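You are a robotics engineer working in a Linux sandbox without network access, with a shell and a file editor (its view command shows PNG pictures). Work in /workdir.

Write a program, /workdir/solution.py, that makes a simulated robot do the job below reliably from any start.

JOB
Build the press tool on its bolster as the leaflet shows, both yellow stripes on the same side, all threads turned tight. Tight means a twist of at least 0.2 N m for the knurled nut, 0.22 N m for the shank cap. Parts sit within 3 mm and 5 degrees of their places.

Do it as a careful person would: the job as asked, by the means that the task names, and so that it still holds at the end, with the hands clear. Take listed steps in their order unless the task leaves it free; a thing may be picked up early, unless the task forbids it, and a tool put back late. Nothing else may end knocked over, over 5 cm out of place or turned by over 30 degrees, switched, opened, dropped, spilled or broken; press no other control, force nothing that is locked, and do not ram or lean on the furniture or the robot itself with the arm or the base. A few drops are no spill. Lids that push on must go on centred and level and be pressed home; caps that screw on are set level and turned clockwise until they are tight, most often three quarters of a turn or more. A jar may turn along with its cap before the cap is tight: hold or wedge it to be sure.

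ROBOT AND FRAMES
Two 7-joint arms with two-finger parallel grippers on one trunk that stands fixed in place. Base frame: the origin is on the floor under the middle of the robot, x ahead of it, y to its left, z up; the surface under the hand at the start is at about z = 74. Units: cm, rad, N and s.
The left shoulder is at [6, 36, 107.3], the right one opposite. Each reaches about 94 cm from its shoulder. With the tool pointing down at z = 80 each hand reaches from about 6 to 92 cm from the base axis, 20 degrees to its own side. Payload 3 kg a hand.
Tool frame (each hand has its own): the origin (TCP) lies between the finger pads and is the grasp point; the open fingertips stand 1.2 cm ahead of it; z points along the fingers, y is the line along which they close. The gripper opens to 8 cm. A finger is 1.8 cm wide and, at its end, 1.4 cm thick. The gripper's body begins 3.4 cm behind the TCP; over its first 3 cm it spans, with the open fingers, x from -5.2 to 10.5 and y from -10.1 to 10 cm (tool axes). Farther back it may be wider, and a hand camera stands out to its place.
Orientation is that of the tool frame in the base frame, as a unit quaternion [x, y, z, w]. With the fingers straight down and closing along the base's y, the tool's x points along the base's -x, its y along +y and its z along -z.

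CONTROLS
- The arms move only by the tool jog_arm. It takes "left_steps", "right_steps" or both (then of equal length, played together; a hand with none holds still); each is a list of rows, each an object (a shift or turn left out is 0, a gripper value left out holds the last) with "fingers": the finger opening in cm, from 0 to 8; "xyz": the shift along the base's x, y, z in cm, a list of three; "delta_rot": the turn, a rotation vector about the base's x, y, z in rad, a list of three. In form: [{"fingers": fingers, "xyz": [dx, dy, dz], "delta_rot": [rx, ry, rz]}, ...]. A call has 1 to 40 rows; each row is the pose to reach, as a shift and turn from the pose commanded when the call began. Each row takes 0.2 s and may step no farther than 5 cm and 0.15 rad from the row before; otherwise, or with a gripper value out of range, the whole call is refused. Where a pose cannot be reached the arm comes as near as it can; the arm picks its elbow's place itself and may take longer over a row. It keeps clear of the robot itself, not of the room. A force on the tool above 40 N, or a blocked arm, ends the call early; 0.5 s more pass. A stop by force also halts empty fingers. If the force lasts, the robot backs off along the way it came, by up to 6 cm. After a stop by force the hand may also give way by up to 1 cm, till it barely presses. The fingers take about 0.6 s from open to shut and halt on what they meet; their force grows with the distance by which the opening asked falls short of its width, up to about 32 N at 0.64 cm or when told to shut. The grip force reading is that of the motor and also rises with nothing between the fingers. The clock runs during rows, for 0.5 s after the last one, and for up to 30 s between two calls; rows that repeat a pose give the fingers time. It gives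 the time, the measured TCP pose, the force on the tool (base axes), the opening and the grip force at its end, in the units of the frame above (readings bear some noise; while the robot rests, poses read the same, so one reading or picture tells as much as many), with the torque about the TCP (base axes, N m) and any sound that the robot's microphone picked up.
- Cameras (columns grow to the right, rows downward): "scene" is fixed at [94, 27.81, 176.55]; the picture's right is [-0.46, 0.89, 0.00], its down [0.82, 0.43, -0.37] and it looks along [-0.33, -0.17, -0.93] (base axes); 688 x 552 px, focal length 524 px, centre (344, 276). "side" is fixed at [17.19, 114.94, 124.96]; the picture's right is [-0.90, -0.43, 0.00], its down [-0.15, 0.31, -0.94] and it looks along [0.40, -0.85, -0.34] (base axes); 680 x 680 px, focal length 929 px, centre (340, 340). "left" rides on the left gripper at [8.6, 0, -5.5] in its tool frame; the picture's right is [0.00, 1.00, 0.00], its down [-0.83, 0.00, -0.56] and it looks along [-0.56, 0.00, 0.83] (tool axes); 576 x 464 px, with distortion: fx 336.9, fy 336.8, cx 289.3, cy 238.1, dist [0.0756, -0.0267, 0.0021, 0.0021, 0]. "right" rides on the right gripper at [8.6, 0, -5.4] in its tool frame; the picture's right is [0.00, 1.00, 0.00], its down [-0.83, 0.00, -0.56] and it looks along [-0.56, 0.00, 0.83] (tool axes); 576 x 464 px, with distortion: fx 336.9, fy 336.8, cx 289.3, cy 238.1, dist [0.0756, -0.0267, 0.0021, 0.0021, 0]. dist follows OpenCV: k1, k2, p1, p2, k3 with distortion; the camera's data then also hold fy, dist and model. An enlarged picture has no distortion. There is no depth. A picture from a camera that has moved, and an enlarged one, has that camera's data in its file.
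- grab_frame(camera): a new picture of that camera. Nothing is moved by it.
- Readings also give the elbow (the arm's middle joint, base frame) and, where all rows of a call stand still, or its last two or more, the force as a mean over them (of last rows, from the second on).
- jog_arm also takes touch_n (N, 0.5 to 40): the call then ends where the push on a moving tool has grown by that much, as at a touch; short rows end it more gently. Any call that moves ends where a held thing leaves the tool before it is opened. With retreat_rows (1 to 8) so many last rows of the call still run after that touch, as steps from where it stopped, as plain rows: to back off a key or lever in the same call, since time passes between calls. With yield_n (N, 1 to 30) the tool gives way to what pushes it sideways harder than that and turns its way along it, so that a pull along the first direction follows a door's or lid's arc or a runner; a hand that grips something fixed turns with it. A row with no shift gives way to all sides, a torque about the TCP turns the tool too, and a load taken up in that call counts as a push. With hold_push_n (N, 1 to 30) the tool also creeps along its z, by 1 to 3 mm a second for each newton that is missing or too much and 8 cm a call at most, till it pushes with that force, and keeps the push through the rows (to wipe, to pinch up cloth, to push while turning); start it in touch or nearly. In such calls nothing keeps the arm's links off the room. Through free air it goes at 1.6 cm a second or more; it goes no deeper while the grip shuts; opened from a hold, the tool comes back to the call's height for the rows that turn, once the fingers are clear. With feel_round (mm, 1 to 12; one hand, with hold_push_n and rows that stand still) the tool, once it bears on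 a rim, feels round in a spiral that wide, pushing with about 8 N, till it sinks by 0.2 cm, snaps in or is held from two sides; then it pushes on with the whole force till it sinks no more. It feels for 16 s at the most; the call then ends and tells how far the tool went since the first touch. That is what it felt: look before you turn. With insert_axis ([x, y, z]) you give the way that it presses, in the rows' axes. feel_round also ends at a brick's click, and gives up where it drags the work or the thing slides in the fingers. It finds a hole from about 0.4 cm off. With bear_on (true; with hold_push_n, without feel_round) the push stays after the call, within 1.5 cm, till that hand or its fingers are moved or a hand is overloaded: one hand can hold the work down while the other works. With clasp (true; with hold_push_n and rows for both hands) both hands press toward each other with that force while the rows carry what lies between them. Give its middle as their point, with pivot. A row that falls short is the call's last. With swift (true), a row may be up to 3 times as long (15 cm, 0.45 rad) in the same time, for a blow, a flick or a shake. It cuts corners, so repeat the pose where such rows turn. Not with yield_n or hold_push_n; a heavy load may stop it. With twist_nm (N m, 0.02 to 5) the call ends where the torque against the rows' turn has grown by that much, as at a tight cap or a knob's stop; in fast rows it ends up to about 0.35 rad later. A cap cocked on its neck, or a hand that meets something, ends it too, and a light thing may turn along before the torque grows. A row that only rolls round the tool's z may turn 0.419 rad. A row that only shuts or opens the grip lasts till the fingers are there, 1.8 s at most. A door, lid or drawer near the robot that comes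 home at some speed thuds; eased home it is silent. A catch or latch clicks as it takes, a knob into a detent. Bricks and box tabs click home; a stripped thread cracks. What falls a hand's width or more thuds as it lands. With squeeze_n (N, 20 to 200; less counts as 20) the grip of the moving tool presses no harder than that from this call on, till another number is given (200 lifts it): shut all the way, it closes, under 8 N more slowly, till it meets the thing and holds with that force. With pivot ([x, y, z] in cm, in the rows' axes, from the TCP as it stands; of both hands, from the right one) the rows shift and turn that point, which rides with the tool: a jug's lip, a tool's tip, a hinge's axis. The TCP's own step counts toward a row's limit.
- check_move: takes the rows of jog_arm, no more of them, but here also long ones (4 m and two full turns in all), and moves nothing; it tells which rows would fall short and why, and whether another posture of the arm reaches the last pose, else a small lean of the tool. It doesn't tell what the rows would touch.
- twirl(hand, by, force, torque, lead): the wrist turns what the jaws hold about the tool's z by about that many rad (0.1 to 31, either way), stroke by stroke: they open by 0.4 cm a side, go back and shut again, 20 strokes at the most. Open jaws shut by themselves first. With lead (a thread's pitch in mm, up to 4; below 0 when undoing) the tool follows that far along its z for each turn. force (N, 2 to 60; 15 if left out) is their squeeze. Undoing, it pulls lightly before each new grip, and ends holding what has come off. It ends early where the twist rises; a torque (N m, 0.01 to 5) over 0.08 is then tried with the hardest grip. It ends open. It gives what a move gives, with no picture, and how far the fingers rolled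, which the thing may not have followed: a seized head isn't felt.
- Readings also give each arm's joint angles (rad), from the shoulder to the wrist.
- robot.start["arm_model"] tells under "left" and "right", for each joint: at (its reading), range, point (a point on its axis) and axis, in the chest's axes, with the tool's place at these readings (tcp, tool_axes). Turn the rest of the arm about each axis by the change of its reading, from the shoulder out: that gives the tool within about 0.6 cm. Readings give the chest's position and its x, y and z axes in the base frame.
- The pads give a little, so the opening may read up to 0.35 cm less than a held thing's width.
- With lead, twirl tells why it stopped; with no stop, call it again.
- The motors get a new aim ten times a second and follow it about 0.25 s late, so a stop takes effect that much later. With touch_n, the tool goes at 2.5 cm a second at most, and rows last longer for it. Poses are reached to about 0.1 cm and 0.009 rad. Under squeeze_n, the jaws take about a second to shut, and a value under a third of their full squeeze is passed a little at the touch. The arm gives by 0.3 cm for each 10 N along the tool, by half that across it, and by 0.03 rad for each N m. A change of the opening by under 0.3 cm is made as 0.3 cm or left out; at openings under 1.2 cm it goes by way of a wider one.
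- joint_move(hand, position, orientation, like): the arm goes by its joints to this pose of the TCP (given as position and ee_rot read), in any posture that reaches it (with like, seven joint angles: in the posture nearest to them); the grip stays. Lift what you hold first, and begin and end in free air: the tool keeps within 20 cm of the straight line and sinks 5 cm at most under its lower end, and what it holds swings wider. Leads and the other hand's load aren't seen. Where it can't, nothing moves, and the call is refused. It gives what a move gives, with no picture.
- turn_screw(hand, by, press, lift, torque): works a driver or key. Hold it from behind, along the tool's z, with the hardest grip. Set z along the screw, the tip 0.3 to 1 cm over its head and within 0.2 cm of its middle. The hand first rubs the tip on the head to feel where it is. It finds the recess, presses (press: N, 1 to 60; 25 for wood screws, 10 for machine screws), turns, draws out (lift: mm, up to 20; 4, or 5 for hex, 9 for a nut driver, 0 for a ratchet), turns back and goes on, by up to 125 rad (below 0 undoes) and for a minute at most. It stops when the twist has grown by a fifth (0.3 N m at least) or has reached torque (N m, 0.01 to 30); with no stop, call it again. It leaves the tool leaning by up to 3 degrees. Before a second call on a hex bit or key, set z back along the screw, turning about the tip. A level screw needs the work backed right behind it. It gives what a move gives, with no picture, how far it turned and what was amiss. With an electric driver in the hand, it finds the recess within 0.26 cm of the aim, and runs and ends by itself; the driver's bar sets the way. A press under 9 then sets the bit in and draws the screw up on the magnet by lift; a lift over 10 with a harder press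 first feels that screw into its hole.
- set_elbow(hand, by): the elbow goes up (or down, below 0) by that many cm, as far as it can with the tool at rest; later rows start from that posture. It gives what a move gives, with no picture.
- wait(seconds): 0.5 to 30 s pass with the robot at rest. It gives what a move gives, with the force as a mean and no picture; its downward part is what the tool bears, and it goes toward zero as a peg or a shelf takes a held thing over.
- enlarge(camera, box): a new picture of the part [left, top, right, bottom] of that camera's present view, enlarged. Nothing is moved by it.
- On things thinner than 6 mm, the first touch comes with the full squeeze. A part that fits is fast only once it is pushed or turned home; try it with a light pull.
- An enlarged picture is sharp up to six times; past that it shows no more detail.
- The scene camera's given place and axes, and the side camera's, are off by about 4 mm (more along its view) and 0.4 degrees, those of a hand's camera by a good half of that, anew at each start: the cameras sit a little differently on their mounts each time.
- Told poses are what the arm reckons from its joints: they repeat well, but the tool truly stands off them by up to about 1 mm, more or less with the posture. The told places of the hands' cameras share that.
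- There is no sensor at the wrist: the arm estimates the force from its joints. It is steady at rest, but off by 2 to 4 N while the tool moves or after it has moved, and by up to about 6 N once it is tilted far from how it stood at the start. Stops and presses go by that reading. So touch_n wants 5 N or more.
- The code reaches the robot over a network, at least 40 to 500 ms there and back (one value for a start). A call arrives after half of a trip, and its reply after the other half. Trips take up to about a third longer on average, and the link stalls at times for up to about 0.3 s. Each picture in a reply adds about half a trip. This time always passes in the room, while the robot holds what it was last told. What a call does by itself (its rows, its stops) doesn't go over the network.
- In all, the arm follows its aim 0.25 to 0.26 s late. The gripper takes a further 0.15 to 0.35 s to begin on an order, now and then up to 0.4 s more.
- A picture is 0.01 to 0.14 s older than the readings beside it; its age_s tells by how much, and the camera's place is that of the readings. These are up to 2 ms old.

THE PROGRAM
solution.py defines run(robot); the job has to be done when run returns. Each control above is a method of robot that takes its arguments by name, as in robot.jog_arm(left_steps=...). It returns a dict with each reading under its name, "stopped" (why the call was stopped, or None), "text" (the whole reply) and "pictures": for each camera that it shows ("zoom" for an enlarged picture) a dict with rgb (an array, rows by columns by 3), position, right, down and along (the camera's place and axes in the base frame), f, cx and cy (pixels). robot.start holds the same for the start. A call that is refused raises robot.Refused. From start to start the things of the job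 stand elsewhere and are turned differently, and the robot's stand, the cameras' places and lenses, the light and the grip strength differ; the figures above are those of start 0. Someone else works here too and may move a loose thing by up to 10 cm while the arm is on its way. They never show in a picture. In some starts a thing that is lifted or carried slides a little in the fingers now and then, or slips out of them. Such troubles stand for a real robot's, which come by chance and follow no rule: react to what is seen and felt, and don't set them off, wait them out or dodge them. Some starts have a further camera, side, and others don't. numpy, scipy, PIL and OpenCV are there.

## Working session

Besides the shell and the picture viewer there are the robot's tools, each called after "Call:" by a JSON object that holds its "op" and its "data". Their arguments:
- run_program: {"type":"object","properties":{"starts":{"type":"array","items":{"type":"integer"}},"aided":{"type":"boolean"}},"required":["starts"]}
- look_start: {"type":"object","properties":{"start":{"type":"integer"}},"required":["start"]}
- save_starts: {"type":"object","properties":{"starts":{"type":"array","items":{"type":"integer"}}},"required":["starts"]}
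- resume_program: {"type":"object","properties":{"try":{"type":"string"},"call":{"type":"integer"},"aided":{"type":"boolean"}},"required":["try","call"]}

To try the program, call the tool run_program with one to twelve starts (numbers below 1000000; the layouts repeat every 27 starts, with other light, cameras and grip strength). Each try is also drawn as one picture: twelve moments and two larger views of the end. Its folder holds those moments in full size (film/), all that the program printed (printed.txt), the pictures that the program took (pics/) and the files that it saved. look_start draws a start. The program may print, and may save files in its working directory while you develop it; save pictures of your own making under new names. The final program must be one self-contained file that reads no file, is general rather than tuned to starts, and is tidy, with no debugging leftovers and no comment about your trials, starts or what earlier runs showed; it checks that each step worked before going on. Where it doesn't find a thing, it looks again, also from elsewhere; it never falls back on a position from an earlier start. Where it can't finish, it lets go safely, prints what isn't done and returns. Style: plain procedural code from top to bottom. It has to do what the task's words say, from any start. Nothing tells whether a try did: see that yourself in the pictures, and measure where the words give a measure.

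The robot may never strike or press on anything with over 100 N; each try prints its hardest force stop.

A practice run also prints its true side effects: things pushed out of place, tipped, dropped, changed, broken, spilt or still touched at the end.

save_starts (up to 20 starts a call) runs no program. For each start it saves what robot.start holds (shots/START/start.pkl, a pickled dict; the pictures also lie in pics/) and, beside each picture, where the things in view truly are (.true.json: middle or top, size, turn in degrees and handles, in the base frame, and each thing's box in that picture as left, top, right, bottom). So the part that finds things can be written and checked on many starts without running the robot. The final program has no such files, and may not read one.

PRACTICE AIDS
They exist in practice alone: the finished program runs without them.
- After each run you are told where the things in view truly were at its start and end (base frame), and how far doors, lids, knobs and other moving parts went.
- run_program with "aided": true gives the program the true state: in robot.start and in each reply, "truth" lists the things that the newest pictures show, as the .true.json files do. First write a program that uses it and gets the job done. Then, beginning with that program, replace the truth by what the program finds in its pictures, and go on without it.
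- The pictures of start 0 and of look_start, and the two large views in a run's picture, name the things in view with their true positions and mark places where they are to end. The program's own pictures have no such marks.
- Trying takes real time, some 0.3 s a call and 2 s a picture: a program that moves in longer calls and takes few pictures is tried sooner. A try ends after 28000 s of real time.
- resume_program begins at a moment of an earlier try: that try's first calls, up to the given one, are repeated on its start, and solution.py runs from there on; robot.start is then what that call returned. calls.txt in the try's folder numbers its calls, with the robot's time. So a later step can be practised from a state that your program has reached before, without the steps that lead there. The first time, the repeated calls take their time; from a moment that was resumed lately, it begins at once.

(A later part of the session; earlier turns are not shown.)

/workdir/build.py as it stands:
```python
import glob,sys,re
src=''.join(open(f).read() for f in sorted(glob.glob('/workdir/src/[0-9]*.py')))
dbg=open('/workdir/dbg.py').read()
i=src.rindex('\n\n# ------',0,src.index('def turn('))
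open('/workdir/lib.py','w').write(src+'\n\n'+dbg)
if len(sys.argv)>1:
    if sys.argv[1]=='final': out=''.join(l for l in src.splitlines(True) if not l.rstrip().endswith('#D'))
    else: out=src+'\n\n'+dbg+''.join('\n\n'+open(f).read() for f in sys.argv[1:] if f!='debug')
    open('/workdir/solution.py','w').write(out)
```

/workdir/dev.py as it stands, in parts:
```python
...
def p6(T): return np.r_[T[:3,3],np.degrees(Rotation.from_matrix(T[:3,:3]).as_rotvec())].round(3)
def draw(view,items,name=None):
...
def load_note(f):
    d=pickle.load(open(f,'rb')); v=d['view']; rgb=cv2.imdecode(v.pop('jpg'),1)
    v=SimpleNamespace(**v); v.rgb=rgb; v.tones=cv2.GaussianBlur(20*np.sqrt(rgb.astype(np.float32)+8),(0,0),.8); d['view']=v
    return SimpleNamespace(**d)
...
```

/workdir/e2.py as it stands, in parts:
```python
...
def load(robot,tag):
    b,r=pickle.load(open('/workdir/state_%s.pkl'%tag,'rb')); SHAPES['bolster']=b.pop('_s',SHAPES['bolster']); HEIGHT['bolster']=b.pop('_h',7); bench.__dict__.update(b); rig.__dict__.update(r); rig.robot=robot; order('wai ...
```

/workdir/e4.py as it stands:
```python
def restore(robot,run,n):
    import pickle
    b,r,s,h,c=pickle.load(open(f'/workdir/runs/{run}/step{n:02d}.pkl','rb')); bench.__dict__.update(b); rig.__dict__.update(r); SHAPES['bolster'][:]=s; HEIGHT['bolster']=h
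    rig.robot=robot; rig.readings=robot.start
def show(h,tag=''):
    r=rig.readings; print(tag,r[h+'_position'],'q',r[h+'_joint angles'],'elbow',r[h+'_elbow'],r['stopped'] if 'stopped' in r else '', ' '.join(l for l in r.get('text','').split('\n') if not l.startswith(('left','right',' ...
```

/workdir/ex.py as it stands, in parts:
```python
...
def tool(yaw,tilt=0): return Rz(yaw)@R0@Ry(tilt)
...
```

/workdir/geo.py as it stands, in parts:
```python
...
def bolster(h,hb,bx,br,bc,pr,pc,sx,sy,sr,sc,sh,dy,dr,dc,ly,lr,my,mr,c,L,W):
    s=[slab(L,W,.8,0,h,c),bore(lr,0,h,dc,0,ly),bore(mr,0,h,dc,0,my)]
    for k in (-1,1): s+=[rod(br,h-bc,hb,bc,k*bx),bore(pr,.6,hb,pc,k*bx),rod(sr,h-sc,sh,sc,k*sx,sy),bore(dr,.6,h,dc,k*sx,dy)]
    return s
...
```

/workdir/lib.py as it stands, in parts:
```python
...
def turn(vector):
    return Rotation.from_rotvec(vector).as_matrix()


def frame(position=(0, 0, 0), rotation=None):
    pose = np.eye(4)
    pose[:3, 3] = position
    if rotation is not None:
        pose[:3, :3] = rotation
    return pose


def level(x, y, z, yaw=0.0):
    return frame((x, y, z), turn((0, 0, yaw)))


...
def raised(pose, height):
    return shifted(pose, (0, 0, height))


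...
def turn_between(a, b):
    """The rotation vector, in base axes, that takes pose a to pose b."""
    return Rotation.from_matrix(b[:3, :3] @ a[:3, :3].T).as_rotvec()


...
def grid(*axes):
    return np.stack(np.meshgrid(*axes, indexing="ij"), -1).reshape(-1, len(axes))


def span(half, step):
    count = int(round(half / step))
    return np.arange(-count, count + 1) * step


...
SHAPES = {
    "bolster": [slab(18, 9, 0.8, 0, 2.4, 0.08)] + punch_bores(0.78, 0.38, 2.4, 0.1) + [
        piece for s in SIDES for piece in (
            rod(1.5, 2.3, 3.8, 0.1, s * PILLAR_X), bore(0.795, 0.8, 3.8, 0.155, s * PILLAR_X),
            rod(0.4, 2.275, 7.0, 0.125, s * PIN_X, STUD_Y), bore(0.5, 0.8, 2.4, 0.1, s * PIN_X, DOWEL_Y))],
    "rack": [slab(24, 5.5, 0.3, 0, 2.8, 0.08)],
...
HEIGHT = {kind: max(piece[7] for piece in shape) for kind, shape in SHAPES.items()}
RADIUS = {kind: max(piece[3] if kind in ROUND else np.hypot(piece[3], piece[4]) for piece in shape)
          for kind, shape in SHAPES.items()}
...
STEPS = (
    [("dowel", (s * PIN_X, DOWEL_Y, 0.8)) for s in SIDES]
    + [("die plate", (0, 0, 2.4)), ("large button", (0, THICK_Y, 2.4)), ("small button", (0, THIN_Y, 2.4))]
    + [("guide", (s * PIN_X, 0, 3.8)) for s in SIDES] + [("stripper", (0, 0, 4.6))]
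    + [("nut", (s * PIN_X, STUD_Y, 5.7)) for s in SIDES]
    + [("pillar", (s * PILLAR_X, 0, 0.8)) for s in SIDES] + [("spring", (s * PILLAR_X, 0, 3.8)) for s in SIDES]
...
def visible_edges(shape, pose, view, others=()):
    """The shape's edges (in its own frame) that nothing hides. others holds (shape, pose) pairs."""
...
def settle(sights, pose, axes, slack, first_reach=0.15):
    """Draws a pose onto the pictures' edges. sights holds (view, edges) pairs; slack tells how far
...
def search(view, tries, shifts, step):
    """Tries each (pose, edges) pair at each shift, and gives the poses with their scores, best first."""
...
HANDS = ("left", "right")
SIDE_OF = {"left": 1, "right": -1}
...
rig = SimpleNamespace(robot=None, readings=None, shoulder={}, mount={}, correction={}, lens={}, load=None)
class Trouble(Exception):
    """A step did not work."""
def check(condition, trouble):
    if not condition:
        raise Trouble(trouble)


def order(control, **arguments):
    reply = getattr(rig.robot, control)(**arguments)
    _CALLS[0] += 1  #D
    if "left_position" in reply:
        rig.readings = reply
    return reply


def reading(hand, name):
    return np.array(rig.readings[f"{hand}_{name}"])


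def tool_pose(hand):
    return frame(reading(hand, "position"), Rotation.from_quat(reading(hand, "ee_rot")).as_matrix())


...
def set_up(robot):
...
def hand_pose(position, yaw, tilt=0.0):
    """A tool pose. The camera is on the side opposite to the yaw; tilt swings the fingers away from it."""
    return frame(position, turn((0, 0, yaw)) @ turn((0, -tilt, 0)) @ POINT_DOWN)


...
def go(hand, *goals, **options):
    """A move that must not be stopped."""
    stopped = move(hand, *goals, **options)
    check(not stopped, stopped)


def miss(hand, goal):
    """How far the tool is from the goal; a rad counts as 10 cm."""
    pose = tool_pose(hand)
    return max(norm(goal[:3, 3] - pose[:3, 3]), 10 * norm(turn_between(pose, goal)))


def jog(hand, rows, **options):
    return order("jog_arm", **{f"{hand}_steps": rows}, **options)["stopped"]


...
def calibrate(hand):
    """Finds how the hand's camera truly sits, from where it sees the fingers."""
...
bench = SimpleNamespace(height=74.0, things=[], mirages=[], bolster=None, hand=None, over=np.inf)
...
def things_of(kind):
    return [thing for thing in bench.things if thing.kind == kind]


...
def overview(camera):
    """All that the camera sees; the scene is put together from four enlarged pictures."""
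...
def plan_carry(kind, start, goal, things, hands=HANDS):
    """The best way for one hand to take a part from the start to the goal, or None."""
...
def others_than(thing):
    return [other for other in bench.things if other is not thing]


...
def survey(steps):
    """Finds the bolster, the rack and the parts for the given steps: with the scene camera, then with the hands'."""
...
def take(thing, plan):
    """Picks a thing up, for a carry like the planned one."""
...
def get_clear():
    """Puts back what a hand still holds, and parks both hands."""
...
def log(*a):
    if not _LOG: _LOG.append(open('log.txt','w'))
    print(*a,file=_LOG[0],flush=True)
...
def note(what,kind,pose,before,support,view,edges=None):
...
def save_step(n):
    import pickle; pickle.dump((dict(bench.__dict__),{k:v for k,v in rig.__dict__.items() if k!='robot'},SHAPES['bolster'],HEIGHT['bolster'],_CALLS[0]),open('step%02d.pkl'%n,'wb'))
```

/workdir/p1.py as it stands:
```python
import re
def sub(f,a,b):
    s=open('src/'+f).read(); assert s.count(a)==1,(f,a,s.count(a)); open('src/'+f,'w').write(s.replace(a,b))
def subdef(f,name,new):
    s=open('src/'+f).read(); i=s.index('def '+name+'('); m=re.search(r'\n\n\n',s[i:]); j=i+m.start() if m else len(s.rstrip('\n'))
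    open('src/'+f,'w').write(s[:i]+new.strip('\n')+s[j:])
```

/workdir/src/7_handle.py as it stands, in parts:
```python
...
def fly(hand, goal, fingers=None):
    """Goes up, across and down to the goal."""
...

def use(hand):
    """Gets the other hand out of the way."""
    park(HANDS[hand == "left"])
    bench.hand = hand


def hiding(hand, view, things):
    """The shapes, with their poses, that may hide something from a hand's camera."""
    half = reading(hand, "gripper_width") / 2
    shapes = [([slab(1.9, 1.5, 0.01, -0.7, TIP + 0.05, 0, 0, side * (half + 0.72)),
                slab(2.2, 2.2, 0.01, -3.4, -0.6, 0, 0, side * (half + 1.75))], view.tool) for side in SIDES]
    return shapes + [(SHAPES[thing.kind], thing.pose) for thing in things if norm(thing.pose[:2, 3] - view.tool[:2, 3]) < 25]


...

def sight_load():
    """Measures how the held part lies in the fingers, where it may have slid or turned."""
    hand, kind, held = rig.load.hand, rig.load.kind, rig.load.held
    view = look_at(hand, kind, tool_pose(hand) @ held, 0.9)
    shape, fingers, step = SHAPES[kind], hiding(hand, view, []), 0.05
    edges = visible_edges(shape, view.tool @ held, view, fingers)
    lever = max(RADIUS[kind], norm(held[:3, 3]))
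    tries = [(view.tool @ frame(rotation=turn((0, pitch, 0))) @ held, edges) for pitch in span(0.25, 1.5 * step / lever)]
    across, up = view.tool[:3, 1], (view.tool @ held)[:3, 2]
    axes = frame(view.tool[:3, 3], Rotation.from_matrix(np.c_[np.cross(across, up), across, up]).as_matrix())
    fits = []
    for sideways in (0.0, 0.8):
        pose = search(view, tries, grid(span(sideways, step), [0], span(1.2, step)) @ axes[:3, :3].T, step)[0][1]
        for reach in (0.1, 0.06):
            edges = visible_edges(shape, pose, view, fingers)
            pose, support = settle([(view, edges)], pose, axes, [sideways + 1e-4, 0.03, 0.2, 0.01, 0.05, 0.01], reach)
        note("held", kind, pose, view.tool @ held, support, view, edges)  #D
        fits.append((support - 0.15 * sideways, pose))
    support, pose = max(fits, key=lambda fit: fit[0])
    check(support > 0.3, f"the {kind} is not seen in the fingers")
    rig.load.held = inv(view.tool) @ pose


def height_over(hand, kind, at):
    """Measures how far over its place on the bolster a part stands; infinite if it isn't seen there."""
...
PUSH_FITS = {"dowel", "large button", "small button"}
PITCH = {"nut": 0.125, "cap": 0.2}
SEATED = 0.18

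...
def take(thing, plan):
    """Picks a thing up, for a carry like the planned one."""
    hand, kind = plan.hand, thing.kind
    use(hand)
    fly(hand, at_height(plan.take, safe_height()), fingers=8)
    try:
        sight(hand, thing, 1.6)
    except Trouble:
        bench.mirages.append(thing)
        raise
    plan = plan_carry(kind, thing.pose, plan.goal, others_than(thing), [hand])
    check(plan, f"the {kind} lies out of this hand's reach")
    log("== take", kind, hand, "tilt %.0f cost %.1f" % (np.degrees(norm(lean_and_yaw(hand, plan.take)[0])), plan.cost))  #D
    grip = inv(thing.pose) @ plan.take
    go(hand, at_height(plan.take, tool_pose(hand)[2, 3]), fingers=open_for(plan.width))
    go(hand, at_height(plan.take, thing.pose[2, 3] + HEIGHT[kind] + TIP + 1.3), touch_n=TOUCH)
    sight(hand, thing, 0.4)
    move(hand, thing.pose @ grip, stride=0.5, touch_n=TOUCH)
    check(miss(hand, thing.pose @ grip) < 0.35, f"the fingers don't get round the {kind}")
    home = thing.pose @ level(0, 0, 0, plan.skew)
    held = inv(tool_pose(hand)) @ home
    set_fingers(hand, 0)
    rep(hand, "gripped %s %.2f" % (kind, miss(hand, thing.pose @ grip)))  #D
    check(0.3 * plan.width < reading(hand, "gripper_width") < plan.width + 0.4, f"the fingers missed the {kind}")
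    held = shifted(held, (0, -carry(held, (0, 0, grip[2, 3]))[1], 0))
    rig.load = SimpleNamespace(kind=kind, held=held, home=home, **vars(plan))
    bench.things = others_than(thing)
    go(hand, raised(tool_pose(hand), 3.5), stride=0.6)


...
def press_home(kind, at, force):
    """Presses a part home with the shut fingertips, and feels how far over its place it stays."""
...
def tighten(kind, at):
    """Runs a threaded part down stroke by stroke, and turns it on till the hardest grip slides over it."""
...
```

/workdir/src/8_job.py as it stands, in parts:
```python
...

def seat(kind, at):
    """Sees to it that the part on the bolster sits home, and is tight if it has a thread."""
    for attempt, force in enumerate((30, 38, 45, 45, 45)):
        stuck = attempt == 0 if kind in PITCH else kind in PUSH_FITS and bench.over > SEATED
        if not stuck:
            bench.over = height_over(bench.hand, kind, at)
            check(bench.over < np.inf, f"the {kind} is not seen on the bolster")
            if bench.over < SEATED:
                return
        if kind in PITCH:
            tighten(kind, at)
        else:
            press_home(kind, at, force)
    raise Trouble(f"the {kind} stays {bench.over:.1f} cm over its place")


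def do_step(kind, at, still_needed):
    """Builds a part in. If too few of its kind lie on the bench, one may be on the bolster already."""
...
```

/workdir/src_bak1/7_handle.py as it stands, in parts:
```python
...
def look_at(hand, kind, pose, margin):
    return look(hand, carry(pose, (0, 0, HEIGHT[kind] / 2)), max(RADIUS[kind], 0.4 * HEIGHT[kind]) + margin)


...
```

View /workdir/v/a.jpg

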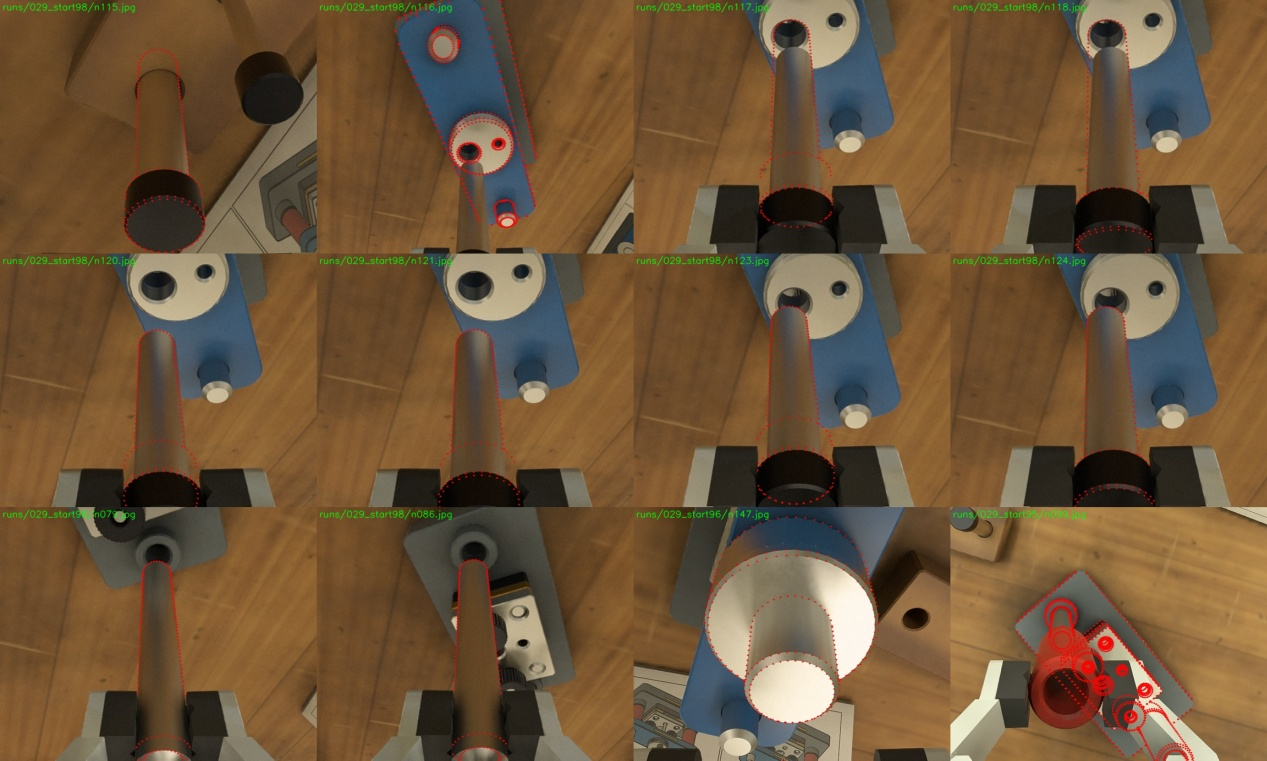

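```bash
cd /workdir && awk '/==== step 15 /{f=1} f' runs/029_start98/log.txt | grep -v "confirm\|push\|line up" | cut -c1-170 | sed -n '6,26p'; cat > t_x.py <<'E'
from dev import *
ims=[]
for i in (117,120,123):
    n=load_note(f'runs/029_start98/n{i}.pkl'); print(p6(inv(n.view.tool)@n.before),p6(inv(n.view.tool)@n.pose))
    ims.append(draw(n.view,[(SHAPES[n.kind],n.before)])[:,150:430])
    ims.append(n.view.rgb[:,150:430,::-1])
cv2.imwrite('v/a.jpg',np.hstack(ims))
E
python3 t_x.py
```

```text
!!!! TROUBLE thick punch stopped in row 6 (left hand): the held thing left the tool; the commanded pose is now the measured one t 1213.2 call 629
   leaflet [97.955  6.486 86.888] 1.00
[113] sight bolster [ 68.75   4.83  74.07 127.19] d [-0.01  0.04  0.    0.23  0.03  0.4 ] q 0.79 rt 2987
== survey 6 things, height 74.07
==== step 15 thick punch t 1238.0 call 644
[114] sight thick punch [ 82.54  21.17  74.84 -86.39] d [ 0.02  0.07 -0.04  0.01  0.01  0.  ] q 0.69 rt 2993
== take thick punch left tilt 0 cost 0.0
[115] sight thick punch [ 82.58  21.13  74.8  -86.39] d [ 0.04 -0.04 -0.04  0.03 -0.03  0.  ] q 0.70 rt 2998
gripped thick punch 0.07 l t 1252.8 p [82.58, 21.11, 82.53] F [0.7, -1.1, -0.1] Tz 0.03 w 1.85 21.9 | 
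[116] sight bolster [ 68.77   4.84  74.09 127.01] d [ 0.01  0.01  0.02  0.21  0.02 -0.18] q 0.77 rt 3015
[117] held thick punch [  67.85    4.99   86.78 -102.82] d [-0.13  0.66 -0.95  4.89  1.2   0.01] q 0.41 rt 3018
[118] held thick punch [  67.61    5.48   87.71 -103.03] d [-0.37  1.15 -0.02 10.55  3.79  0.21] q 0.50 rt 3019
down l t 1267.8 p [68.02, 4.32, 93.21] F [0.4, -0.7, -1.2] Tz -0.09 w 1.85 21.9 | stopped in row 5 (left hand): TOUCH
   over the seat 5.60
[119] sight bolster [ 68.74   4.85  74.09 126.98] d [-0.02  0.01  0.01  0.3   0.03 -0.03] q 0.78 rt 3088
[120] held thick punch [  68.33    3.     87.96 -103.17] d [ 0.45 -1.49  0.17 -9.79 -3.22  0.04] q 0.44 rt 3091
[121] held thick punch [  68.24    3.39   88.47 -103.19] d [  0.36  -1.1    0.69 -10.88  -3.67   0.13] q 0.68 rt 3092
down l t 1285.4 p [68.19, 3.86, 93.17] F [0.1, 0.3, -0.7] Tz -0.13 w 1.85 22.4 | stopped in row 5 (left hand): TOUCH
   over the seat 6.16
[122] sight bolster [ 68.77   4.82  74.06 127.05] d [ 0.03 -0.03 -0.03  0.16  0.04  0.07] q 0.76 rt 3170
[123] held thick punch [  67.78    4.35   87.57 -102.95] d [-0.1   0.07 -0.09  0.49  0.65  0.02] q 0.54 rt 3173
[   0.087   -0.022    7.751   46.421 -173.651   -0.369] [   0.761    0.041    8.695   45.146 -168.881   -1.902]
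[   0.761    0.041    8.695   45.146 -168.881   -1.902] [ -0.808   0.029   8.674 -45.257 169.313  -2.449]
[ -0.456   0.054   8.125 -44.843 168.272  -3.053] [ -0.372  -0.025   8.224 -44.974 168.784  -2.092]
```

View /workdir/v/a.jpg

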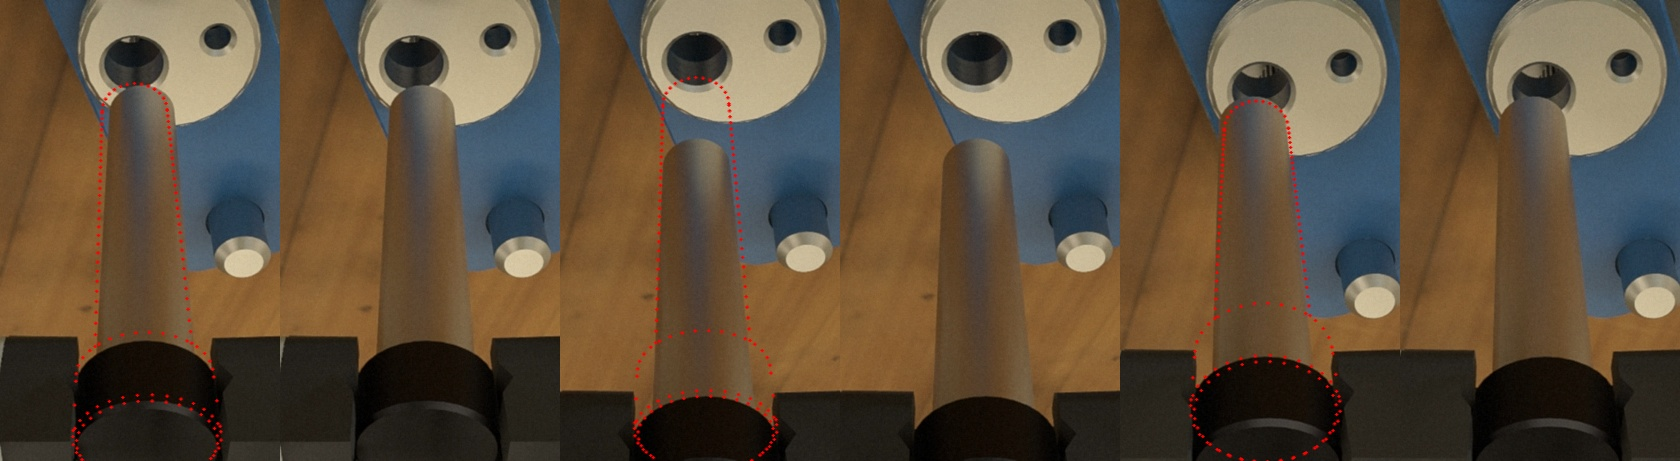

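```bash
cd /workdir && sed -n '150,185p' runs/029_start96/log.txt | cut -c1-150; python3 t_push.py 2>/dev/null >/dev/null; grep -h "pressed to" runs/029_*/log.txt | awk '{printf "%s ",$3}'; echo; awk '/==== step 1 /{f=1} /==== step 2 /{f=0} f' runs/029_start0/log.txt | grep -E "push|seated|over the" | cut -c1-100
```

```text
[32] sight small button [53.09 49.35 74.11  0.  ] d [ 0.   -0.03  0.01  0.02  0.03  0.  ] q 0.70 rt 661
gripped small button 0.10 l t 267.9 p [53.04, 49.33, 75.83] F [0.4, 0.8, 1.8] Tz 0.15 w 1.31 30.0 | 
[33] sight bolster [71.95 18.45 74.02  0.2 ] d [-0.01 -0.01 -0.01 -0.05  0.06 -0.03] q 0.74 rt 681
[34] held small button [71.92 17.24 79.9  30.28] d [-0.01  0.    0.01 -0.    0.37 -0.  ] q 0.62 rt 683
[35] held small button [71.9  17.24 79.92 30.28] d [-0.03  0.01  0.02  0.12  0.23 -0.  ] q 0.62 rt 683
   line up [ 0.054 -0.094  0.054 -0.094]
   line up [-0.016  0.056 -0.016  0.056]
   line up [-0.006  0.046 -0.006  0.046]
down l t 282.2 p [71.93, 17.2, 79.49] F [-0.4, 1.4, 0.8] Tz 0.12 w 1.31 30.2 | stopped in row 2 (left hand): TOUCH
   push [71.93 17.2  79.49] [0.1 0.1 0.1] short 0.38
   push [71.93 17.2  79.49] [-1.4  0.7  3.8] short 0.38
   push [71.92 17.2  79.49] [-0.5 -0.2  6.8] short 0.38
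   push [71.92 17.2  79.49] [-2.2  0.9 10.7] short 0.38
   push [71.91 17.21 79.47] [-1.2  0.2 13.4] short 0.36
   push [71.84 17.24 79.34] [-2.4  0.9 14.6] short 0.23
   push stopped l t 287.1 p [71.8, 17.25, 79.07] F [0.2, 0.6, 2.3] Tz 0.15 w 1.32 30.3 | stops so far: 1, the hardest at 40 N stopped in row 1 (left h
   over the seat 0.93
[36] sight bolster [71.99 18.45 74.04  0.16] d [ 0.04 -0.    0.01 -0.11 -0.05 -0.04] q 0.77 rt 725
   line up [0.033 0.022]
   push [72.06 17.31 80.03] [1.  0.4 0.8] short 1.29
   push [72.05 17.23 79.97] [0.6 1.3 4.1] short 1.23
   push [72.05 17.24 79.97] [0.6 0.6 7.6] short 1.23
   push [72.07 17.24 79.96] [-0.9  1.2 11.6] short 1.22
   push [72.06 17.24 79.95] [-0.3  1.1 14.6] short 1.21
   push [72.06 17.25 79.9 ] [ 0.   1.2 18.5] short 1.16
   push [72.05 17.25 79.72] [ 2.   0.2 18.1] short 0.98
   push [72.06 17.26 79.53] [ 2.3  1.1 18.7] short 0.79
   push [72.04 17.27 79.35] [ 1.5  1.  19.7] short 0.61
   push [72.02 17.26 79.06] [ 0.8  0.3 20.4] short 0.32
   push [72.02 17.25 79.06] [-3.9  1.4 25.7] short 0.32
   push [72.02 17.25 79.06] [-2.9  1.4 29.1] short 0.32
   push [72.02 17.25 79.06] [-1.6  0.5 31.4] short 0.32
   pressed to 0.02
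[37] sight bolster [71.97 18.45 74.04  0.19] d [-0.02  0.   -0.   -0.17  0.01  0.03] q 0.77 rt 793
[38] seated small button [71.97 17.25 76.44  0.19] d [-0.    0.    0.   -0.27 -0.1  -0.  ] q 0.75 rt 795
==== step 5 guide t 306.7 call 242
-0.01 0.04 0.02 0.01 0.06 0.08 0.04 0.02 0.02 0.06 -0.01 -0.02 -0.01 0.04 
   push [68.3   1.99 80.02] [ 1.4 -0.6 -1.7] short 1.14
   push [68.26  2.01 80.03] [ 3.  -0.9 -0.2] short 1.15
   push [68.25  2.01 80.03] [2.1 0.1 5.6] short 1.15
   push [68.26  2.   80.01] [1.2 0.6 8.6] short 1.13
   push [68.22  2.02 79.85] [ 2.8 -0.8  8. ] short 0.97
   push [68.24  2.01 79.85] [ 0.3  1.5 12.1] short 0.97
   push [68.23  2.02 79.84] [-0.2  1.  15.1] short 0.96
   push [68.21  2.02 79.7 ] [ 2.9  0.  15.1] short 0.82
   push [68.24  2.02 79.51] [ 0.9 -0.1 15.4] short 0.63
   push [68.29  1.99 79.46] [ 2.2  0.6 17.6] short 0.58
   push [68.28  2.01 79.28] [ 0.7  0.7 19.2] short 0.40
   push [68.27  2.01 79.1 ] [ 0.7  0.6 19. ] short 0.22
   push [68.27  2.01 78.9 ] [-0.7 -0.1 18.7] short 0.02
   over the seat 0.02
[15] seated dowel [  68.25    2.03   74.97 -100.2 ] d [-0.   -0.    0.17  0.12 -0.07 -0.  ] q 0.64 r
```

```bash
cd /workdir && cat > p2.py <<'E'
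from p1 import *
subdef('7_handle.py','park','''
def twist_of(hand):
    """How far the upper arm is rolled from its natural posture."""
    return abs(reading(hand, "joint angles")[2])


def park(hand):
    """Takes the hand out of the way, and lets the arm find its natural posture again."""
    side = SIDE_OF[hand]
    rest = hand_pose((36, 62 * side, 102), 0.7 * side)
    if miss(hand, rest) > 2:
        fly(hand, rest)
    if twist_of(hand) > 0.3:
        order("joint_move", hand=hand, position=rest[:3, 3].tolist(), like=[0.7 * side, -0.4, 0, 2.6, 0, 0.9, 0],
              orientation=Rotation.from_matrix(rest[:3, :3]).as_quat().tolist())
''')
subdef('7_handle.py','use','''
def use(hand):
    """Gets this hand ready for work, and the other out of the way."""
    park(HANDS[hand == "left"])
    if twist_of(hand) > 1.2:
        log("   untwist", hand, reading(hand, "joint angles"))  #D
        park(hand)
    bench.hand = hand
''')
subdef('7_handle.py','sight_load','''
def sight_load():
    """Measures how the held part lies in the fingers, where it may have slid or turned since it was gripped."""
    hand, kind, gripped = rig.load.hand, rig.load.kind, rig.load.gripped
    view = look_at(hand, kind, tool_pose(hand) @ gripped @ level(0, 0, 0.16 * HEIGHT[kind]), 1.0)
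    shape, fingers, step = SHAPES[kind], hiding(hand, view, []), 0.05
    across, up = view.tool[:3, 1], (view.tool @ gripped)[:3, 2]
    axes = frame(view.tool[:3, 3], Rotation.from_matrix(np.c_[np.cross(across, up), across, up]).as_matrix())
    edges = visible_edges(shape, view.tool @ gripped, view, fingers)
    centred = settle([(view, edges)], view.tool @ gripped, axes, [1e-4, 0.03, 1e-4, 0.02, 1e-4, 0.01])[0]
    tries = [(axes @ frame(rotation=turn((0, pitch, 0))) @ inv(axes) @ centred, edges)
             for pitch in span(0.25, 1.5 * step / max(RADIUS[kind], norm(gripped[:3, 3])))]
    fits = []
    for slide, sideways in ((0.1, 0), (1.2, 0), (1.2, 0.8)):
        pose = search(view, tries, grid(span(sideways, step), [0], span(slide, step)) @ axes[:3, :3].T, step)[0][1]
        for reach in (0.1, 0.06):
            edges = visible_edges(shape, pose, view, fingers)
            pose, support = settle([(view, edges)], pose, axes, [sideways + 1e-4, 0.03, 0.2, 0.01, 0.05, 0.01], reach)
        fits.append((support - 0.15 * sideways - 0.04 * slide, pose))
    support, pose = max(fits, key=lambda fit: fit[0])
    note("held", kind, pose, view.tool @ gripped, support, view, visible_edges(shape, pose, view, fingers))  #D
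    check(support > 0.3, f"the {kind} is not seen in the fingers")
    rig.load.held = inv(view.tool) @ pose
''')
sub('7_handle.py','kind=kind, held=held, home=home,','kind=kind, gripped=held, held=held, home=home,')
subdef('8_job.py','seat','''
def seat(kind, at):
    """Sees to it that the part on the bolster sits home, and is tight if it has a thread."""
    due = kind in PITCH or kind in PUSH_FITS
    for attempt, force in enumerate((30, 38, 45, 45, 45)):
        if not due:
            bench.over = height_over(bench.hand, kind, at)
            check(bench.over < np.inf, f"the {kind} is not seen on the bolster")
            if bench.over < SEATED + 0.03 * attempt:
                return
        if kind in PITCH:
            tighten(kind, at)
        else:
            press_home(kind, at, force)
        due = kind in PUSH_FITS and bench.over > SEATED and attempt < 3
    raise Trouble(f"the {kind} stays {bench.over:.1f} cm over its place")
''')
sub('7_handle.py','SEATED = 0.18','SEATED = 0.16')
E
python3 p2.py && python3 build.py && cat > t_held2.py <<'E'
from dev import *
import glob,sys,time
out=[]
for r in sys.argv[1:]:
    fs=sorted(glob.glob(f'runs/{r}/n*.pkl')); D=[pickle.load(open(f,'rb')) for f in fs]; i=0; seen=set()
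    while i<len(D):
        if D[i]['what']=='held':
            a,b=D[i],D[i+1]; old=a if a['q']>=b['q']-.12 else b
            n=load_note(fs[i]); rig.readings=n.readings; rig.load=n.load; hand=n.load.hand
            key=(n.kind,tuple(n.load.home[:2,3].round(2)))
            if key not in seen: g=inv(n.view.tool)@n.before; seen.add(key)
            rig.load.gripped=g
            lib.look_at=lambda *x: n.view; res={}
            lib.note=lambda w,k,p,bef,s,v,e: res.update(p=p,s=s,b=bef)
            t=time.time()
            try: lib.sight_load()
            except Trouble: pass
            d=res['p'][:3,3]-old['pose'][:3,3]; dn=inv(n.view.tool)@res['p']; 
            if norm(d)>.08 or res['s']<.55 or norm(dn[:3,3]-g[:3,3])>.2: print(r,fs[i][-8:-4],n.kind,'old q %.2f'%old['q'],((inv(n.view.tool)@old['pose'])[:3,3]-g[:3,3]).round(2),'new %.2f'%res['s'],(dn[:3,3]-g[:3,3]).round(2),'%.0f°'%np.degrees(norm(turn_between(g,dn))),'%.1fs'%(time.time()-t),flush=True)
            i+=1
        i+=1
E
(python3 t_held2.py 028_start4 028_start8 028_start11 029_start0 029_start84 > /tmp/a.txt 2>&1 & python3 t_held2.py 029_start95 029_start96 029_start97 029_start98 029_start99 > /tmp/b.txt 2>&1; wait; cat /tmp/a.txt /tmp/b.txt)
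```

```text
028_start4 n045 small button old q 0.52 [ 0.    0.   -0.05] new 0.52 [ 0.01 -0.01 -0.05] 0° 0.3s
028_start4 n069 stripper old q 0.84 [0.01 0.01 0.51] new 0.80 [0.01 0.01 0.51] 1° 1.0s
028_start4 n092 pillar old q 0.84 [-0.34 -0.05  0.57] new 0.94 [-0.2  -0.04  0.19] 1° 1.1s
028_start4 n099 pillar old q 0.80 [-0.28  0.03  0.34] new 0.87 [-0.09  0.03 -0.04] 1° 1.2s
028_start4 n134 thin punch old q 0.77 [-0.13 -0.07 -0.17] new 0.75 [-0.19 -0.07 -0.07] 1° 0.8s
028_start8 n070 guide old q 0.13 [-0.42 -0.01  1.26] new 0.16 [-0.01 -0.02 -0.05] 1° 0.6s
028_start8 n105 pillar old q 0.77 [-0.23 -0.01  0.35] new 0.92 [-0.03 -0.02 -0.04] 0° 1.2s
028_start11 n099 pillar old q 0.83 [-0.13  0.01  0.48] new 0.92 [-0.01  0.01  0.17] 0° 1.3s
028_start11 n106 pillar old q 0.86 [-0.15  0.02  0.32] new 0.93 [-0.09  0.02  0.15] 1° 1.2s
029_start95 n079 pillar old q 0.80 [-0.21  0.03  0.39] new 0.94 [-0.01  0.03  0.  ] 0° 1.1s
029_start97 n086 pillar old q 0.77 [0.06 0.05 0.39] new 0.89 [ 0.05  0.05 -0.11] 1° 1.2s
029_start97 n093 pillar old q 0.81 [-0.24  0.    0.36] new 0.92 [-0.05  0.01 -0.01] 0° 1.3s
029_start98 n079 pillar old q 0.80 [-0.19  0.    0.28] new 0.92 [ 0.  -0.  -0.1] 0° 1.2s
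029_start98 n086 pillar old q 0.72 [-0.19 -0.04  0.38] new 0.85 [ 0.   -0.05  0.  ] 0° 1.3s
029_start98 n117 thick punch old q 0.41 [0.67 0.06 0.94] new 0.79 [ 0.01  0.15 -0.11] 1° 1.0s
029_start98 n120 thick punch old q 0.68 [-0.54  0.08  0.37] new 0.97 [-0.19  0.06 -0.16] 1° 0.9s
029_start99 n090 pillar old q 0.79 [-0.11 -0.    0.39] new 0.84 [ 0.05 -0.01  0.02] 0° 1.2s
```

```bash
cd /workdir && cat > e5.py <<'E'
def run(robot):
    import pickle
    set_up(robot)
    for hand in HANDS: calibrate(hand)
    get_clear(); first=overview('scene'); survey(list(STEPS))
    rng=np.random.default_rng(int(abs(bench.bolster.pose[1,3])*10))
    for kind in ('thin punch','thick punch','dowel','pillar','spring','small button','large button','nut','guide','stripper','die plate','punch plate','cap'):
        try:
            th=things_of(kind)[0]
            plan=plan_carry(kind,th.pose,raised(th.pose,1),others_than(th))
            if not plan: continue
            take(th,plan); h=plan.hand; up=rng.uniform(5,12)
            go(h,raised(tool_pose(h),up-3.5),stride=2.0)
            jog(h,[{'fingers':min(8,plan.width+.35),'xyz':[0,0,1.5]},{'xyz':[0,0,3]},{'xyz':[0,0,4]}]); rig.load=None
            order('wait',seconds=1.5)
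            t=[x for x in order('grab_frame',camera='scene').get('truth',[]) if kind.split()[0] in x['name'] and kind.split()[-1] in x['name']]
            print(kind,'from',th.pose[:2,3].round(1),'up %.0f'%up,'->',[(x['centre'],x['foot_top_z']) for x in t])
            if any(abs(x['foot_top_z'][1]-x['foot_top_z'][0]-HEIGHT[kind])<.2 and norm(np.array(x['centre'][:2])-th.pose[:2,3])<2 for x in t): bench.things.append(th)
        except Trouble as e:
            print(kind,'trouble',e); rig.load=None
    get_clear(); bench.first=first.tones.astype(np.float16); save_step(0); print('calls',_CALLS[0]); overview('scene')
E
python3 build.py e4.py e5.py
```

```text
(no output)
```

Call:
{"op": "run_program", "data": {"starts": [31,40,44,59], "aided": true}}

```text
start 31: the program ran to its end; ended at 359 s after 235 calls; force stops 0; side effects: pt spring1 on the floor; picture: runs/036_start31/film.png
truly, at the start (base frame, cm): die set bolster middle [69.7, -3.6, 77.5], turned 166.0 degrees; guide pillar middle [78.6, 26.7, 80.5], turned -95.0 degrees; dowel pin middle [77.8, 18.0, 77.1], turned -95.0 degrees; strip guide middle [81.8, 43.6, 74.4], turned 166.0 degrees; urethane spring middle [77.4, -23.6, 76.5], turned 124.0 degrees; guide pillar middle [78.2, 22.3, 80.5], turned -95.0 degrees; dowel pin middle [77.5, 14.4, 77.1], turned -95.0 degrees; strip guide middle [53.5, 27.0, 74.4], turned 118.0 degrees; urethane spring middle [50.7, -6.1, 76.5], turned 160.0 degrees; die plate middle [59.2, 17.5, 74.7], turned 54.0 degrees; stripper plate middle [69.9, -16.2, 74.5], turned -167.0 degrees; punch plate middle [56.0, -29.7, 75.4], turned 31.0 degrees; small die button middle [54.9, 7.7, 74.7], turned 71.0 degrees; thin punch middle [77.2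, 10.8, 78.7], turned -95.0 degrees; large die button middle [50.7, 13.4, 74.7], turned -89.0 degrees; thick punch middle [76.8, 6.8, 78.7], turned -95.0 degrees
truly, at the end (base frame, cm): die set bolster middle [69.7, -3.6, 77.5], turned 166.0 degrees; guide pillar middle [78.4, 26.7, 80.5], turned -98.0 degrees; dowel pin middle [77.7, 18.0, 77.1], turned -91.0 degrees; strip guide middle [81.7, 43.7, 74.4], turned 168.0 degrees; urethane spring middle [77.4, -23.6, 76.5], turned 124.0 degrees; guide pillar middle [78.1, 22.2, 80.5], turned -95.0 degrees; dowel pin middle [77.4, 14.4, 77.1], turned -95.0 degrees; strip guide middle [53.5, 27.0, 74.4], turned 118.0 degrees; urethane spring middle [18.0, -48.0, 1.4], turned 167.0 degrees; die plate middle [59.1, 17.5, 74.7], turned 52.0 degrees; stripper plate middle [70.1, -16.0, 74.5], turned -168.0 degrees; punch plate middle [56.0, -29.5, 75.4], turned 37.0 degrees; small die button middle [56.7, 8.7, 74.7], turned 120.0 degrees; thin punch middle [77.1, 10.8, 78.7], turned -87.0 degrees; large die button middle [51.8, 12.7, 75.1], turned -111.0 degrees; thick punch middle [76.8, 6.8, 78.7], turned -90.0 degrees
thin punch from [77.3 10.7] up 6 -> [([77.2, 10.8, 78.7], [74.8, 82.6])]
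thick punch from [76.9  6.7] up 8 -> [([76.8, 6.9, 78.7], [74.8, 82.6])]
dowel from [77.9 17.9] up 11 -> [([77.8, 18.0, 77.1], [74.8, 79.4]), ([77.5, 14.4, 77.1], [74.8, 79.4])]
pillar from [78.7 26.8] up 8 -> [([78.4, 26.7, 80.5], [74.8, 86.2]), ([78.1, 22.2, 80.5], [74.8, 86.2])]
spring from [50.7 -6.2] up 10 -> [([77.4, -23.6, 76.5], [74.0, 79.0]), ([18.0, -48.0, 1.4], [-0.5, 3.3])]
small button from [54.9  7.6] up 9 -> [([56.7, 8.7, 74.7], [73.7, 75.7])]
large button from [50.7 13.4] up 9 -> [([51.8, 12.7, 75.1], [73.7, 76.5])]
nut from [ 58.  -40.3] up 11 -> []
guide from [81.8 43.6] up 7 -> [([78.4, 26.7, 80.5], [74.8, 86.2]), ([81.7, 43.7, 74.4], [74.0, 74.8]), ([78.1, 22.2, 80.5], [74.8, 86.2]), ([53.5, 27.0, 74.4], [74.0, 74.8])]
stripper from [ 69.8 -16.2] up 6 -> [([70.1, -16.0, 74.5], [74.0, 75.0])]
die plate from [59.2 17.4] up 7 -> [([59.1, 17.5, 74.7], [74.0, 75.4])]
punch plate from [ 56.  -29.8] up 8 -> [([56.0, -29.5, 75.4], [74.0, 76.8])]
cap from [ 52.9 -16.3] up 10 -> []
calls 231

start 40: the program ran to its end; ended at 352 s after 228 calls; force stops 0; side effects: none; picture: runs/036_start40/film.png
truly, at the start (base frame, cm): die set bolster middle [60.7, 16.6, 77.5], turned 89.0 degrees; guide pillar middle [81.0, 48.7, 80.5], turned -89.0 degrees; dowel pin middle [81.2, 39.9, 77.1], turned -89.0 degrees; strip guide middle [63.9, 52.2, 74.4], turned 41.0 degrees; urethane spring middle [65.9, -25.4, 76.5], turned -76.0 degrees; guide pillar middle [81.1, 44.2, 80.5], turned -89.0 degrees; dowel pin middle [81.3, 36.3, 77.1], turned -89.0 degrees; strip guide middle [72.3, 54.5, 74.4], turned 94.0 degrees; urethane spring middle [61.5, 4.1, 76.5], turned -14.0 degrees; die plate middle [68.7, 41.0, 74.7], turned -77.0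 degrees; stripper plate middle [80.2, -8.5, 74.5], turned 165.0 degrees; punch plate middle [62.1, -14.8, 75.4], turned -26.0 degrees; small die button middle [82.0, 13.3, 74.7], turned -67.0 degrees; thin punch middle [81.4, 32.7, 78.7], turned -89.0 degrees; large die button middle [67.2, 31.4, 74.7], turned -151.0 degrees; thick punch middle [81.5, 28.7, 78.7], turned -89.0 degrees
truly, at the end (base frame, cm): 
thin punch from [81.6 32.7] up 8 -> [([81.4, 32.7, 78.7], [74.8, 82.6])]
thick punch from [81.6 28.7] up 9 -> [([81.5, 28.7, 78.7], [74.8, 82.6])]
dowel from [81.3 39.9] up 10 -> [([81.2, 39.9, 77.1], [74.8, 79.4]), ([81.3, 36.3, 77.1], [74.8, 79.4])]
pillar from [81.1 48.7] up 12 -> [([80.9, 48.7, 80.5], [74.8, 86.2]), ([81.0, 44.2, 80.5], [74.8, 86.2])]
spring from [61.5  4.1] up 11 -> [([65.9, -25.4, 76.5], [74.0, 79.0]), ([59.0, 1.5, 75.4], [73.5, 77.3])]
small button from [81.9 13.3] up 6 -> [([78.9, 15.6, 74.7], [74.0, 75.4])]
large button from [67.2 31.4] up 6 -> []
nut trouble the fingers don't get round the nut
guide from [64.  52.2] up 12 -> []
stripper from [80.2 -8.5] up 12 -> []
die plate from [68.8 41. ] up 12 -> []
punch plate from [ 62.1 -14.8] up 9 -> []
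cap from [72.8  5.1] up 12 -> []
calls 224

start 44: the program ran to its end; ended at 395 s after 229 calls; force stops 0; side effects: none; picture: runs/036_start44/film.png
truly, at the start (base frame, cm): die set bolster middle [68.9, 4.8, 77.5], turned 127.0 degrees; guide pillar middle [81.3, 41.1, 80.5], turned -86.0 degrees; dowel pin middle [81.9, 32.3, 77.1], turned -86.0 degrees; strip guide middle [51.0, 18.9, 74.4], turned 43.0 degrees; urethane spring middle [76.5, -35.4, 76.5], turned 147.0 degrees; guide pillar middle [81.6, 36.6, 80.5], turned -86.0 degrees; dowel pin middle [82.1, 28.7, 77.1], turned -86.0 degrees; strip guide middle [70.4, 32.0, 74.4], turned 162.0 degrees; urethane spring middle [69.8, -38.3, 76.5], turned -77.0 degrees; die plate middle [69.3, 41.4, 74.7], turned 86.0 degrees; stripper plate middle [48.4, -5.5, 74.5], turned -80.0 degrees; punch plate middle [51.9, -26.3, 75.4], turned 103.0 degrees; small die button middle [57.1, -0.5, 74.7], turned -56.0 degrees; thin punch middle [82.3, 25.1, 78.7], turned -86.0 degrees; large die button middle [51.6, 29.7, 74.7], turned -158.0 degrees; thick punch middle [82.6, 21.2, 78.7], turned -86.0 degrees
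truly, at the end (base frame, cm): die set bolster middle [68.9, 4.8, 77.5], turned 127.0 degrees; guide pillar middle [81.3, 41.1, 80.5], turned -86.0 degrees; dowel pin middle [81.9, 32.3, 77.1], turned -86.0 degrees; strip guide middle [51.0, 18.9, 74.4], turned 43.0 degrees; urethane spring middle [76.5, -35.4, 76.5], turned 147.0 degrees; guide pillar middle [81.6, 36.6, 80.5], turned -86.0 degrees; dowel pin middle [82.1, 28.8, 77.1], turned -86.0 degrees; strip guide middle [70.4, 32.0, 74.4], turned 162.0 degrees; urethane spring middle [74.0, -41.9, 75.4], turned -131.0 degrees; die plate middle [69.3, 41.1, 74.7], turned 86.0 degrees; stripper plate middle [48.2, -6.2, 74.5], turned -77.0 degrees; punch plate middle [51.9, -26.4, 75.4], turned 101.0 degrees; small die button middle [52.1, 7.4, 74.7], turned -57.0 degrees; thin punch middle [82.4, 25.1, 78.7], turned -93.0 degrees; large die button middle [51.9, 30.7, 74.7], turned -158.0 degrees; thick punch middle [82.6, 21.2, 78.7], turned -87.0 degrees
thin punch from [82.3 25.2] up 8 -> [([82.4, 25.1, 78.7], [74.8, 82.6])]
thick punch from [82.6 21.1] up 9 -> [([82.6, 21.2, 78.7], [74.8, 82.6])]
dowel from [82.  28.8] up 9 -> [([81.9, 32.3, 77.1], [74.8, 79.4]), ([82.1, 28.8, 77.1], [74.8, 79.4])]
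pillar from [81.3 41.1] up 10 -> [([81.3, 41.1, 80.5], [74.8, 86.2]), ([81.6, 36.6, 80.5], [74.8, 86.2])]
spring from [ 69.8 -38.2] up 10 -> [([76.5, -35.4, 76.5], [74.0, 79.0]), ([74.0, -41.9, 75.4], [73.4, 77.4])]
small button trouble the small button is not where it was
large button from [51.5 29.8] up 11 -> [([51.9, 30.7, 74.7], [74.0, 75.4])]
nut from [ 71.4 -11. ] up 9 -> []
guide from [70.3 32. ] up 9 -> [([81.3, 41.1, 80.5], [74.8, 86.2]), ([51.0, 18.9, 74.4], [74.0, 74.8]), ([81.6, 36.6, 80.5], [74.8, 86.2]), ([70.4, 32.0, 74.4], [74.0, 74.8])]
stripper from [48.4 -5.5] up 10 -> [([48.2, -6.2, 74.5], [74.0, 75.0])]
die plate from [69.3 41.5] up 6 -> [([69.3, 41.1, 74.7], [74.0, 75.4])]
punch plate from [ 51.9 -26.3] up 6 -> [([51.9, -26.4, 75.4], [74.0, 76.8])]
cap trouble stopped in row 6 (right hand): the held thing left the tool; the commanded pose is now the measured one
calls 225

start 59: the program ran to its end; ended at 420 s after 241 calls; force stops 0; side effects: none; picture: runs/036_start59/film.png
truly, at the start (base frame, cm): die set bolster middle [68.8, 6.5, 77.5], turned -89.0 degrees; guide pillar middle [79.1, 38.8, 80.5], turned -88.0 degrees; dowel pin middle [79.5, 30.0, 77.1], turned -88.0 degrees; strip guide middle [58.3, 20.9, 74.4], turned 89.0 degrees; urethane spring middle [57.2, -29.8, 76.5], turned 68.0 degrees; guide pillar middle [79.3, 34.3, 80.5], turned -88.0 degrees; dowel pin middle [79.6, 26.4, 77.1], turned -88.0 degrees; strip guide middle [67.1, 50.6, 74.4], turned 121.0 degrees; urethane spring middle [70.6, -8.2, 76.5], turned -172.0 degrees; die plate middle [54.0, 34.1, 74.7], turned 107.0 degrees; stripper plate middle [52.6, -9.2, 74.5], turned -141.0 degrees; punch plate middle [80.0, -15.0,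 75.4], turned -85.0 degrees; small die button middle [72.0, 35.7, 74.7], turned -137.0 degrees; thin punch middle [79.8, 22.8, 78.7], turned -88.0 degrees; large die button middle [72.1, 43.5, 74.7], turned 94.0 degrees; thick punch middle [79.9, 18.8, 78.7], turned -88.0 degrees
truly, at the end (base frame, cm): die set bolster middle [68.8, 6.5, 77.5], turned -89.0 degrees; guide pillar middle [79.1, 38.8, 80.5], turned -88.0 degrees; dowel pin middle [79.5, 30.0, 77.1], turned -88.0 degrees; strip guide middle [58.3, 20.9, 74.4], turned 89.0 degrees; urethane spring middle [57.2, -29.8, 76.5], turned 68.0 degrees; guide pillar middle [79.3, 34.3, 80.5], turned -88.0 degrees; dowel pin middle [79.6, 26.4, 77.1], turned -88.0 degrees; strip guide middle [67.1, 50.6, 74.4], turned 122.0 degrees; urethane spring middle [72.7, -6.9, 75.4], turned 112.0 degrees; die plate middle [54.9, 33.9, 74.7], turned 105.0 degrees; stripper plate middle [52.6, -9.2, 74.5], turned -140.0 degrees; punch plate middle [80.0, -15.0, 75.4], turned -85.0 degrees; small die button middle [72.5, 35.6, 74.7], turned -137.0 degrees; thin punch middle [79.7, 22.8, 78.7], turned -77.0 degrees; large die button middle [72.1, 43.5, 74.7], turned 94.0 degrees; thick punch middle [79.9, 18.8, 78.7], turned -89.0 degrees
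thin punch from [79.8 22.7] up 12 -> [([79.7, 22.8, 78.7], [74.8, 82.6])]
thick punch from [80.  18.7] up 9 -> [([79.9, 18.8, 78.7], [74.8, 82.6])]
dowel from [79.5 29.9] up 5 -> [([79.5, 30.0, 77.1], [74.8, 79.4]), ([79.6, 26.4, 77.1], [74.8, 79.4])]
pillar from [79.2 38.8] up 7 -> [([79.1, 38.8, 80.5], [74.8, 86.2]), ([79.3, 34.3, 80.5], [74.8, 86.2])]
spring from [70.5 -8.2] up 11 -> [([57.2, -29.8, 76.5], [74.0, 79.0]), ([72.7, -6.9, 75.4], [73.4, 77.4])]
small button from [72.  35.7] up 6 -> [([72.5, 35.6, 74.7], [74.0, 75.4])]
large button from [72.1 43.5] up 12 -> [([72.1, 43.5, 74.7], [74.0, 75.4])]
nut from [83.   4.8] up 9 -> []
guide from [67.1 50.6] up 6 -> [([79.1, 38.8, 80.5], [74.8, 86.2]), ([58.3, 20.9, 74.4], [74.0, 74.8]), ([79.3, 34.3, 80.5], [74.8, 86.2]), ([67.1, 50.6, 74.4], [74.0, 74.8])]
stripper from [52.5 -9.2] up 5 -> [([52.6, -9.2, 74.5], [74.0, 75.0])]
die plate from [54. 34.] up 8 -> [([54.9, 33.9, 74.7], [74.0, 75.4])]
punch plate from [ 80.  -15.1] up 9 -> [([80.0, -15.0, 75.4], [74.0, 76.8])]
cap from [ 66.5 -38.4] up 10 -> []
calls 237
```

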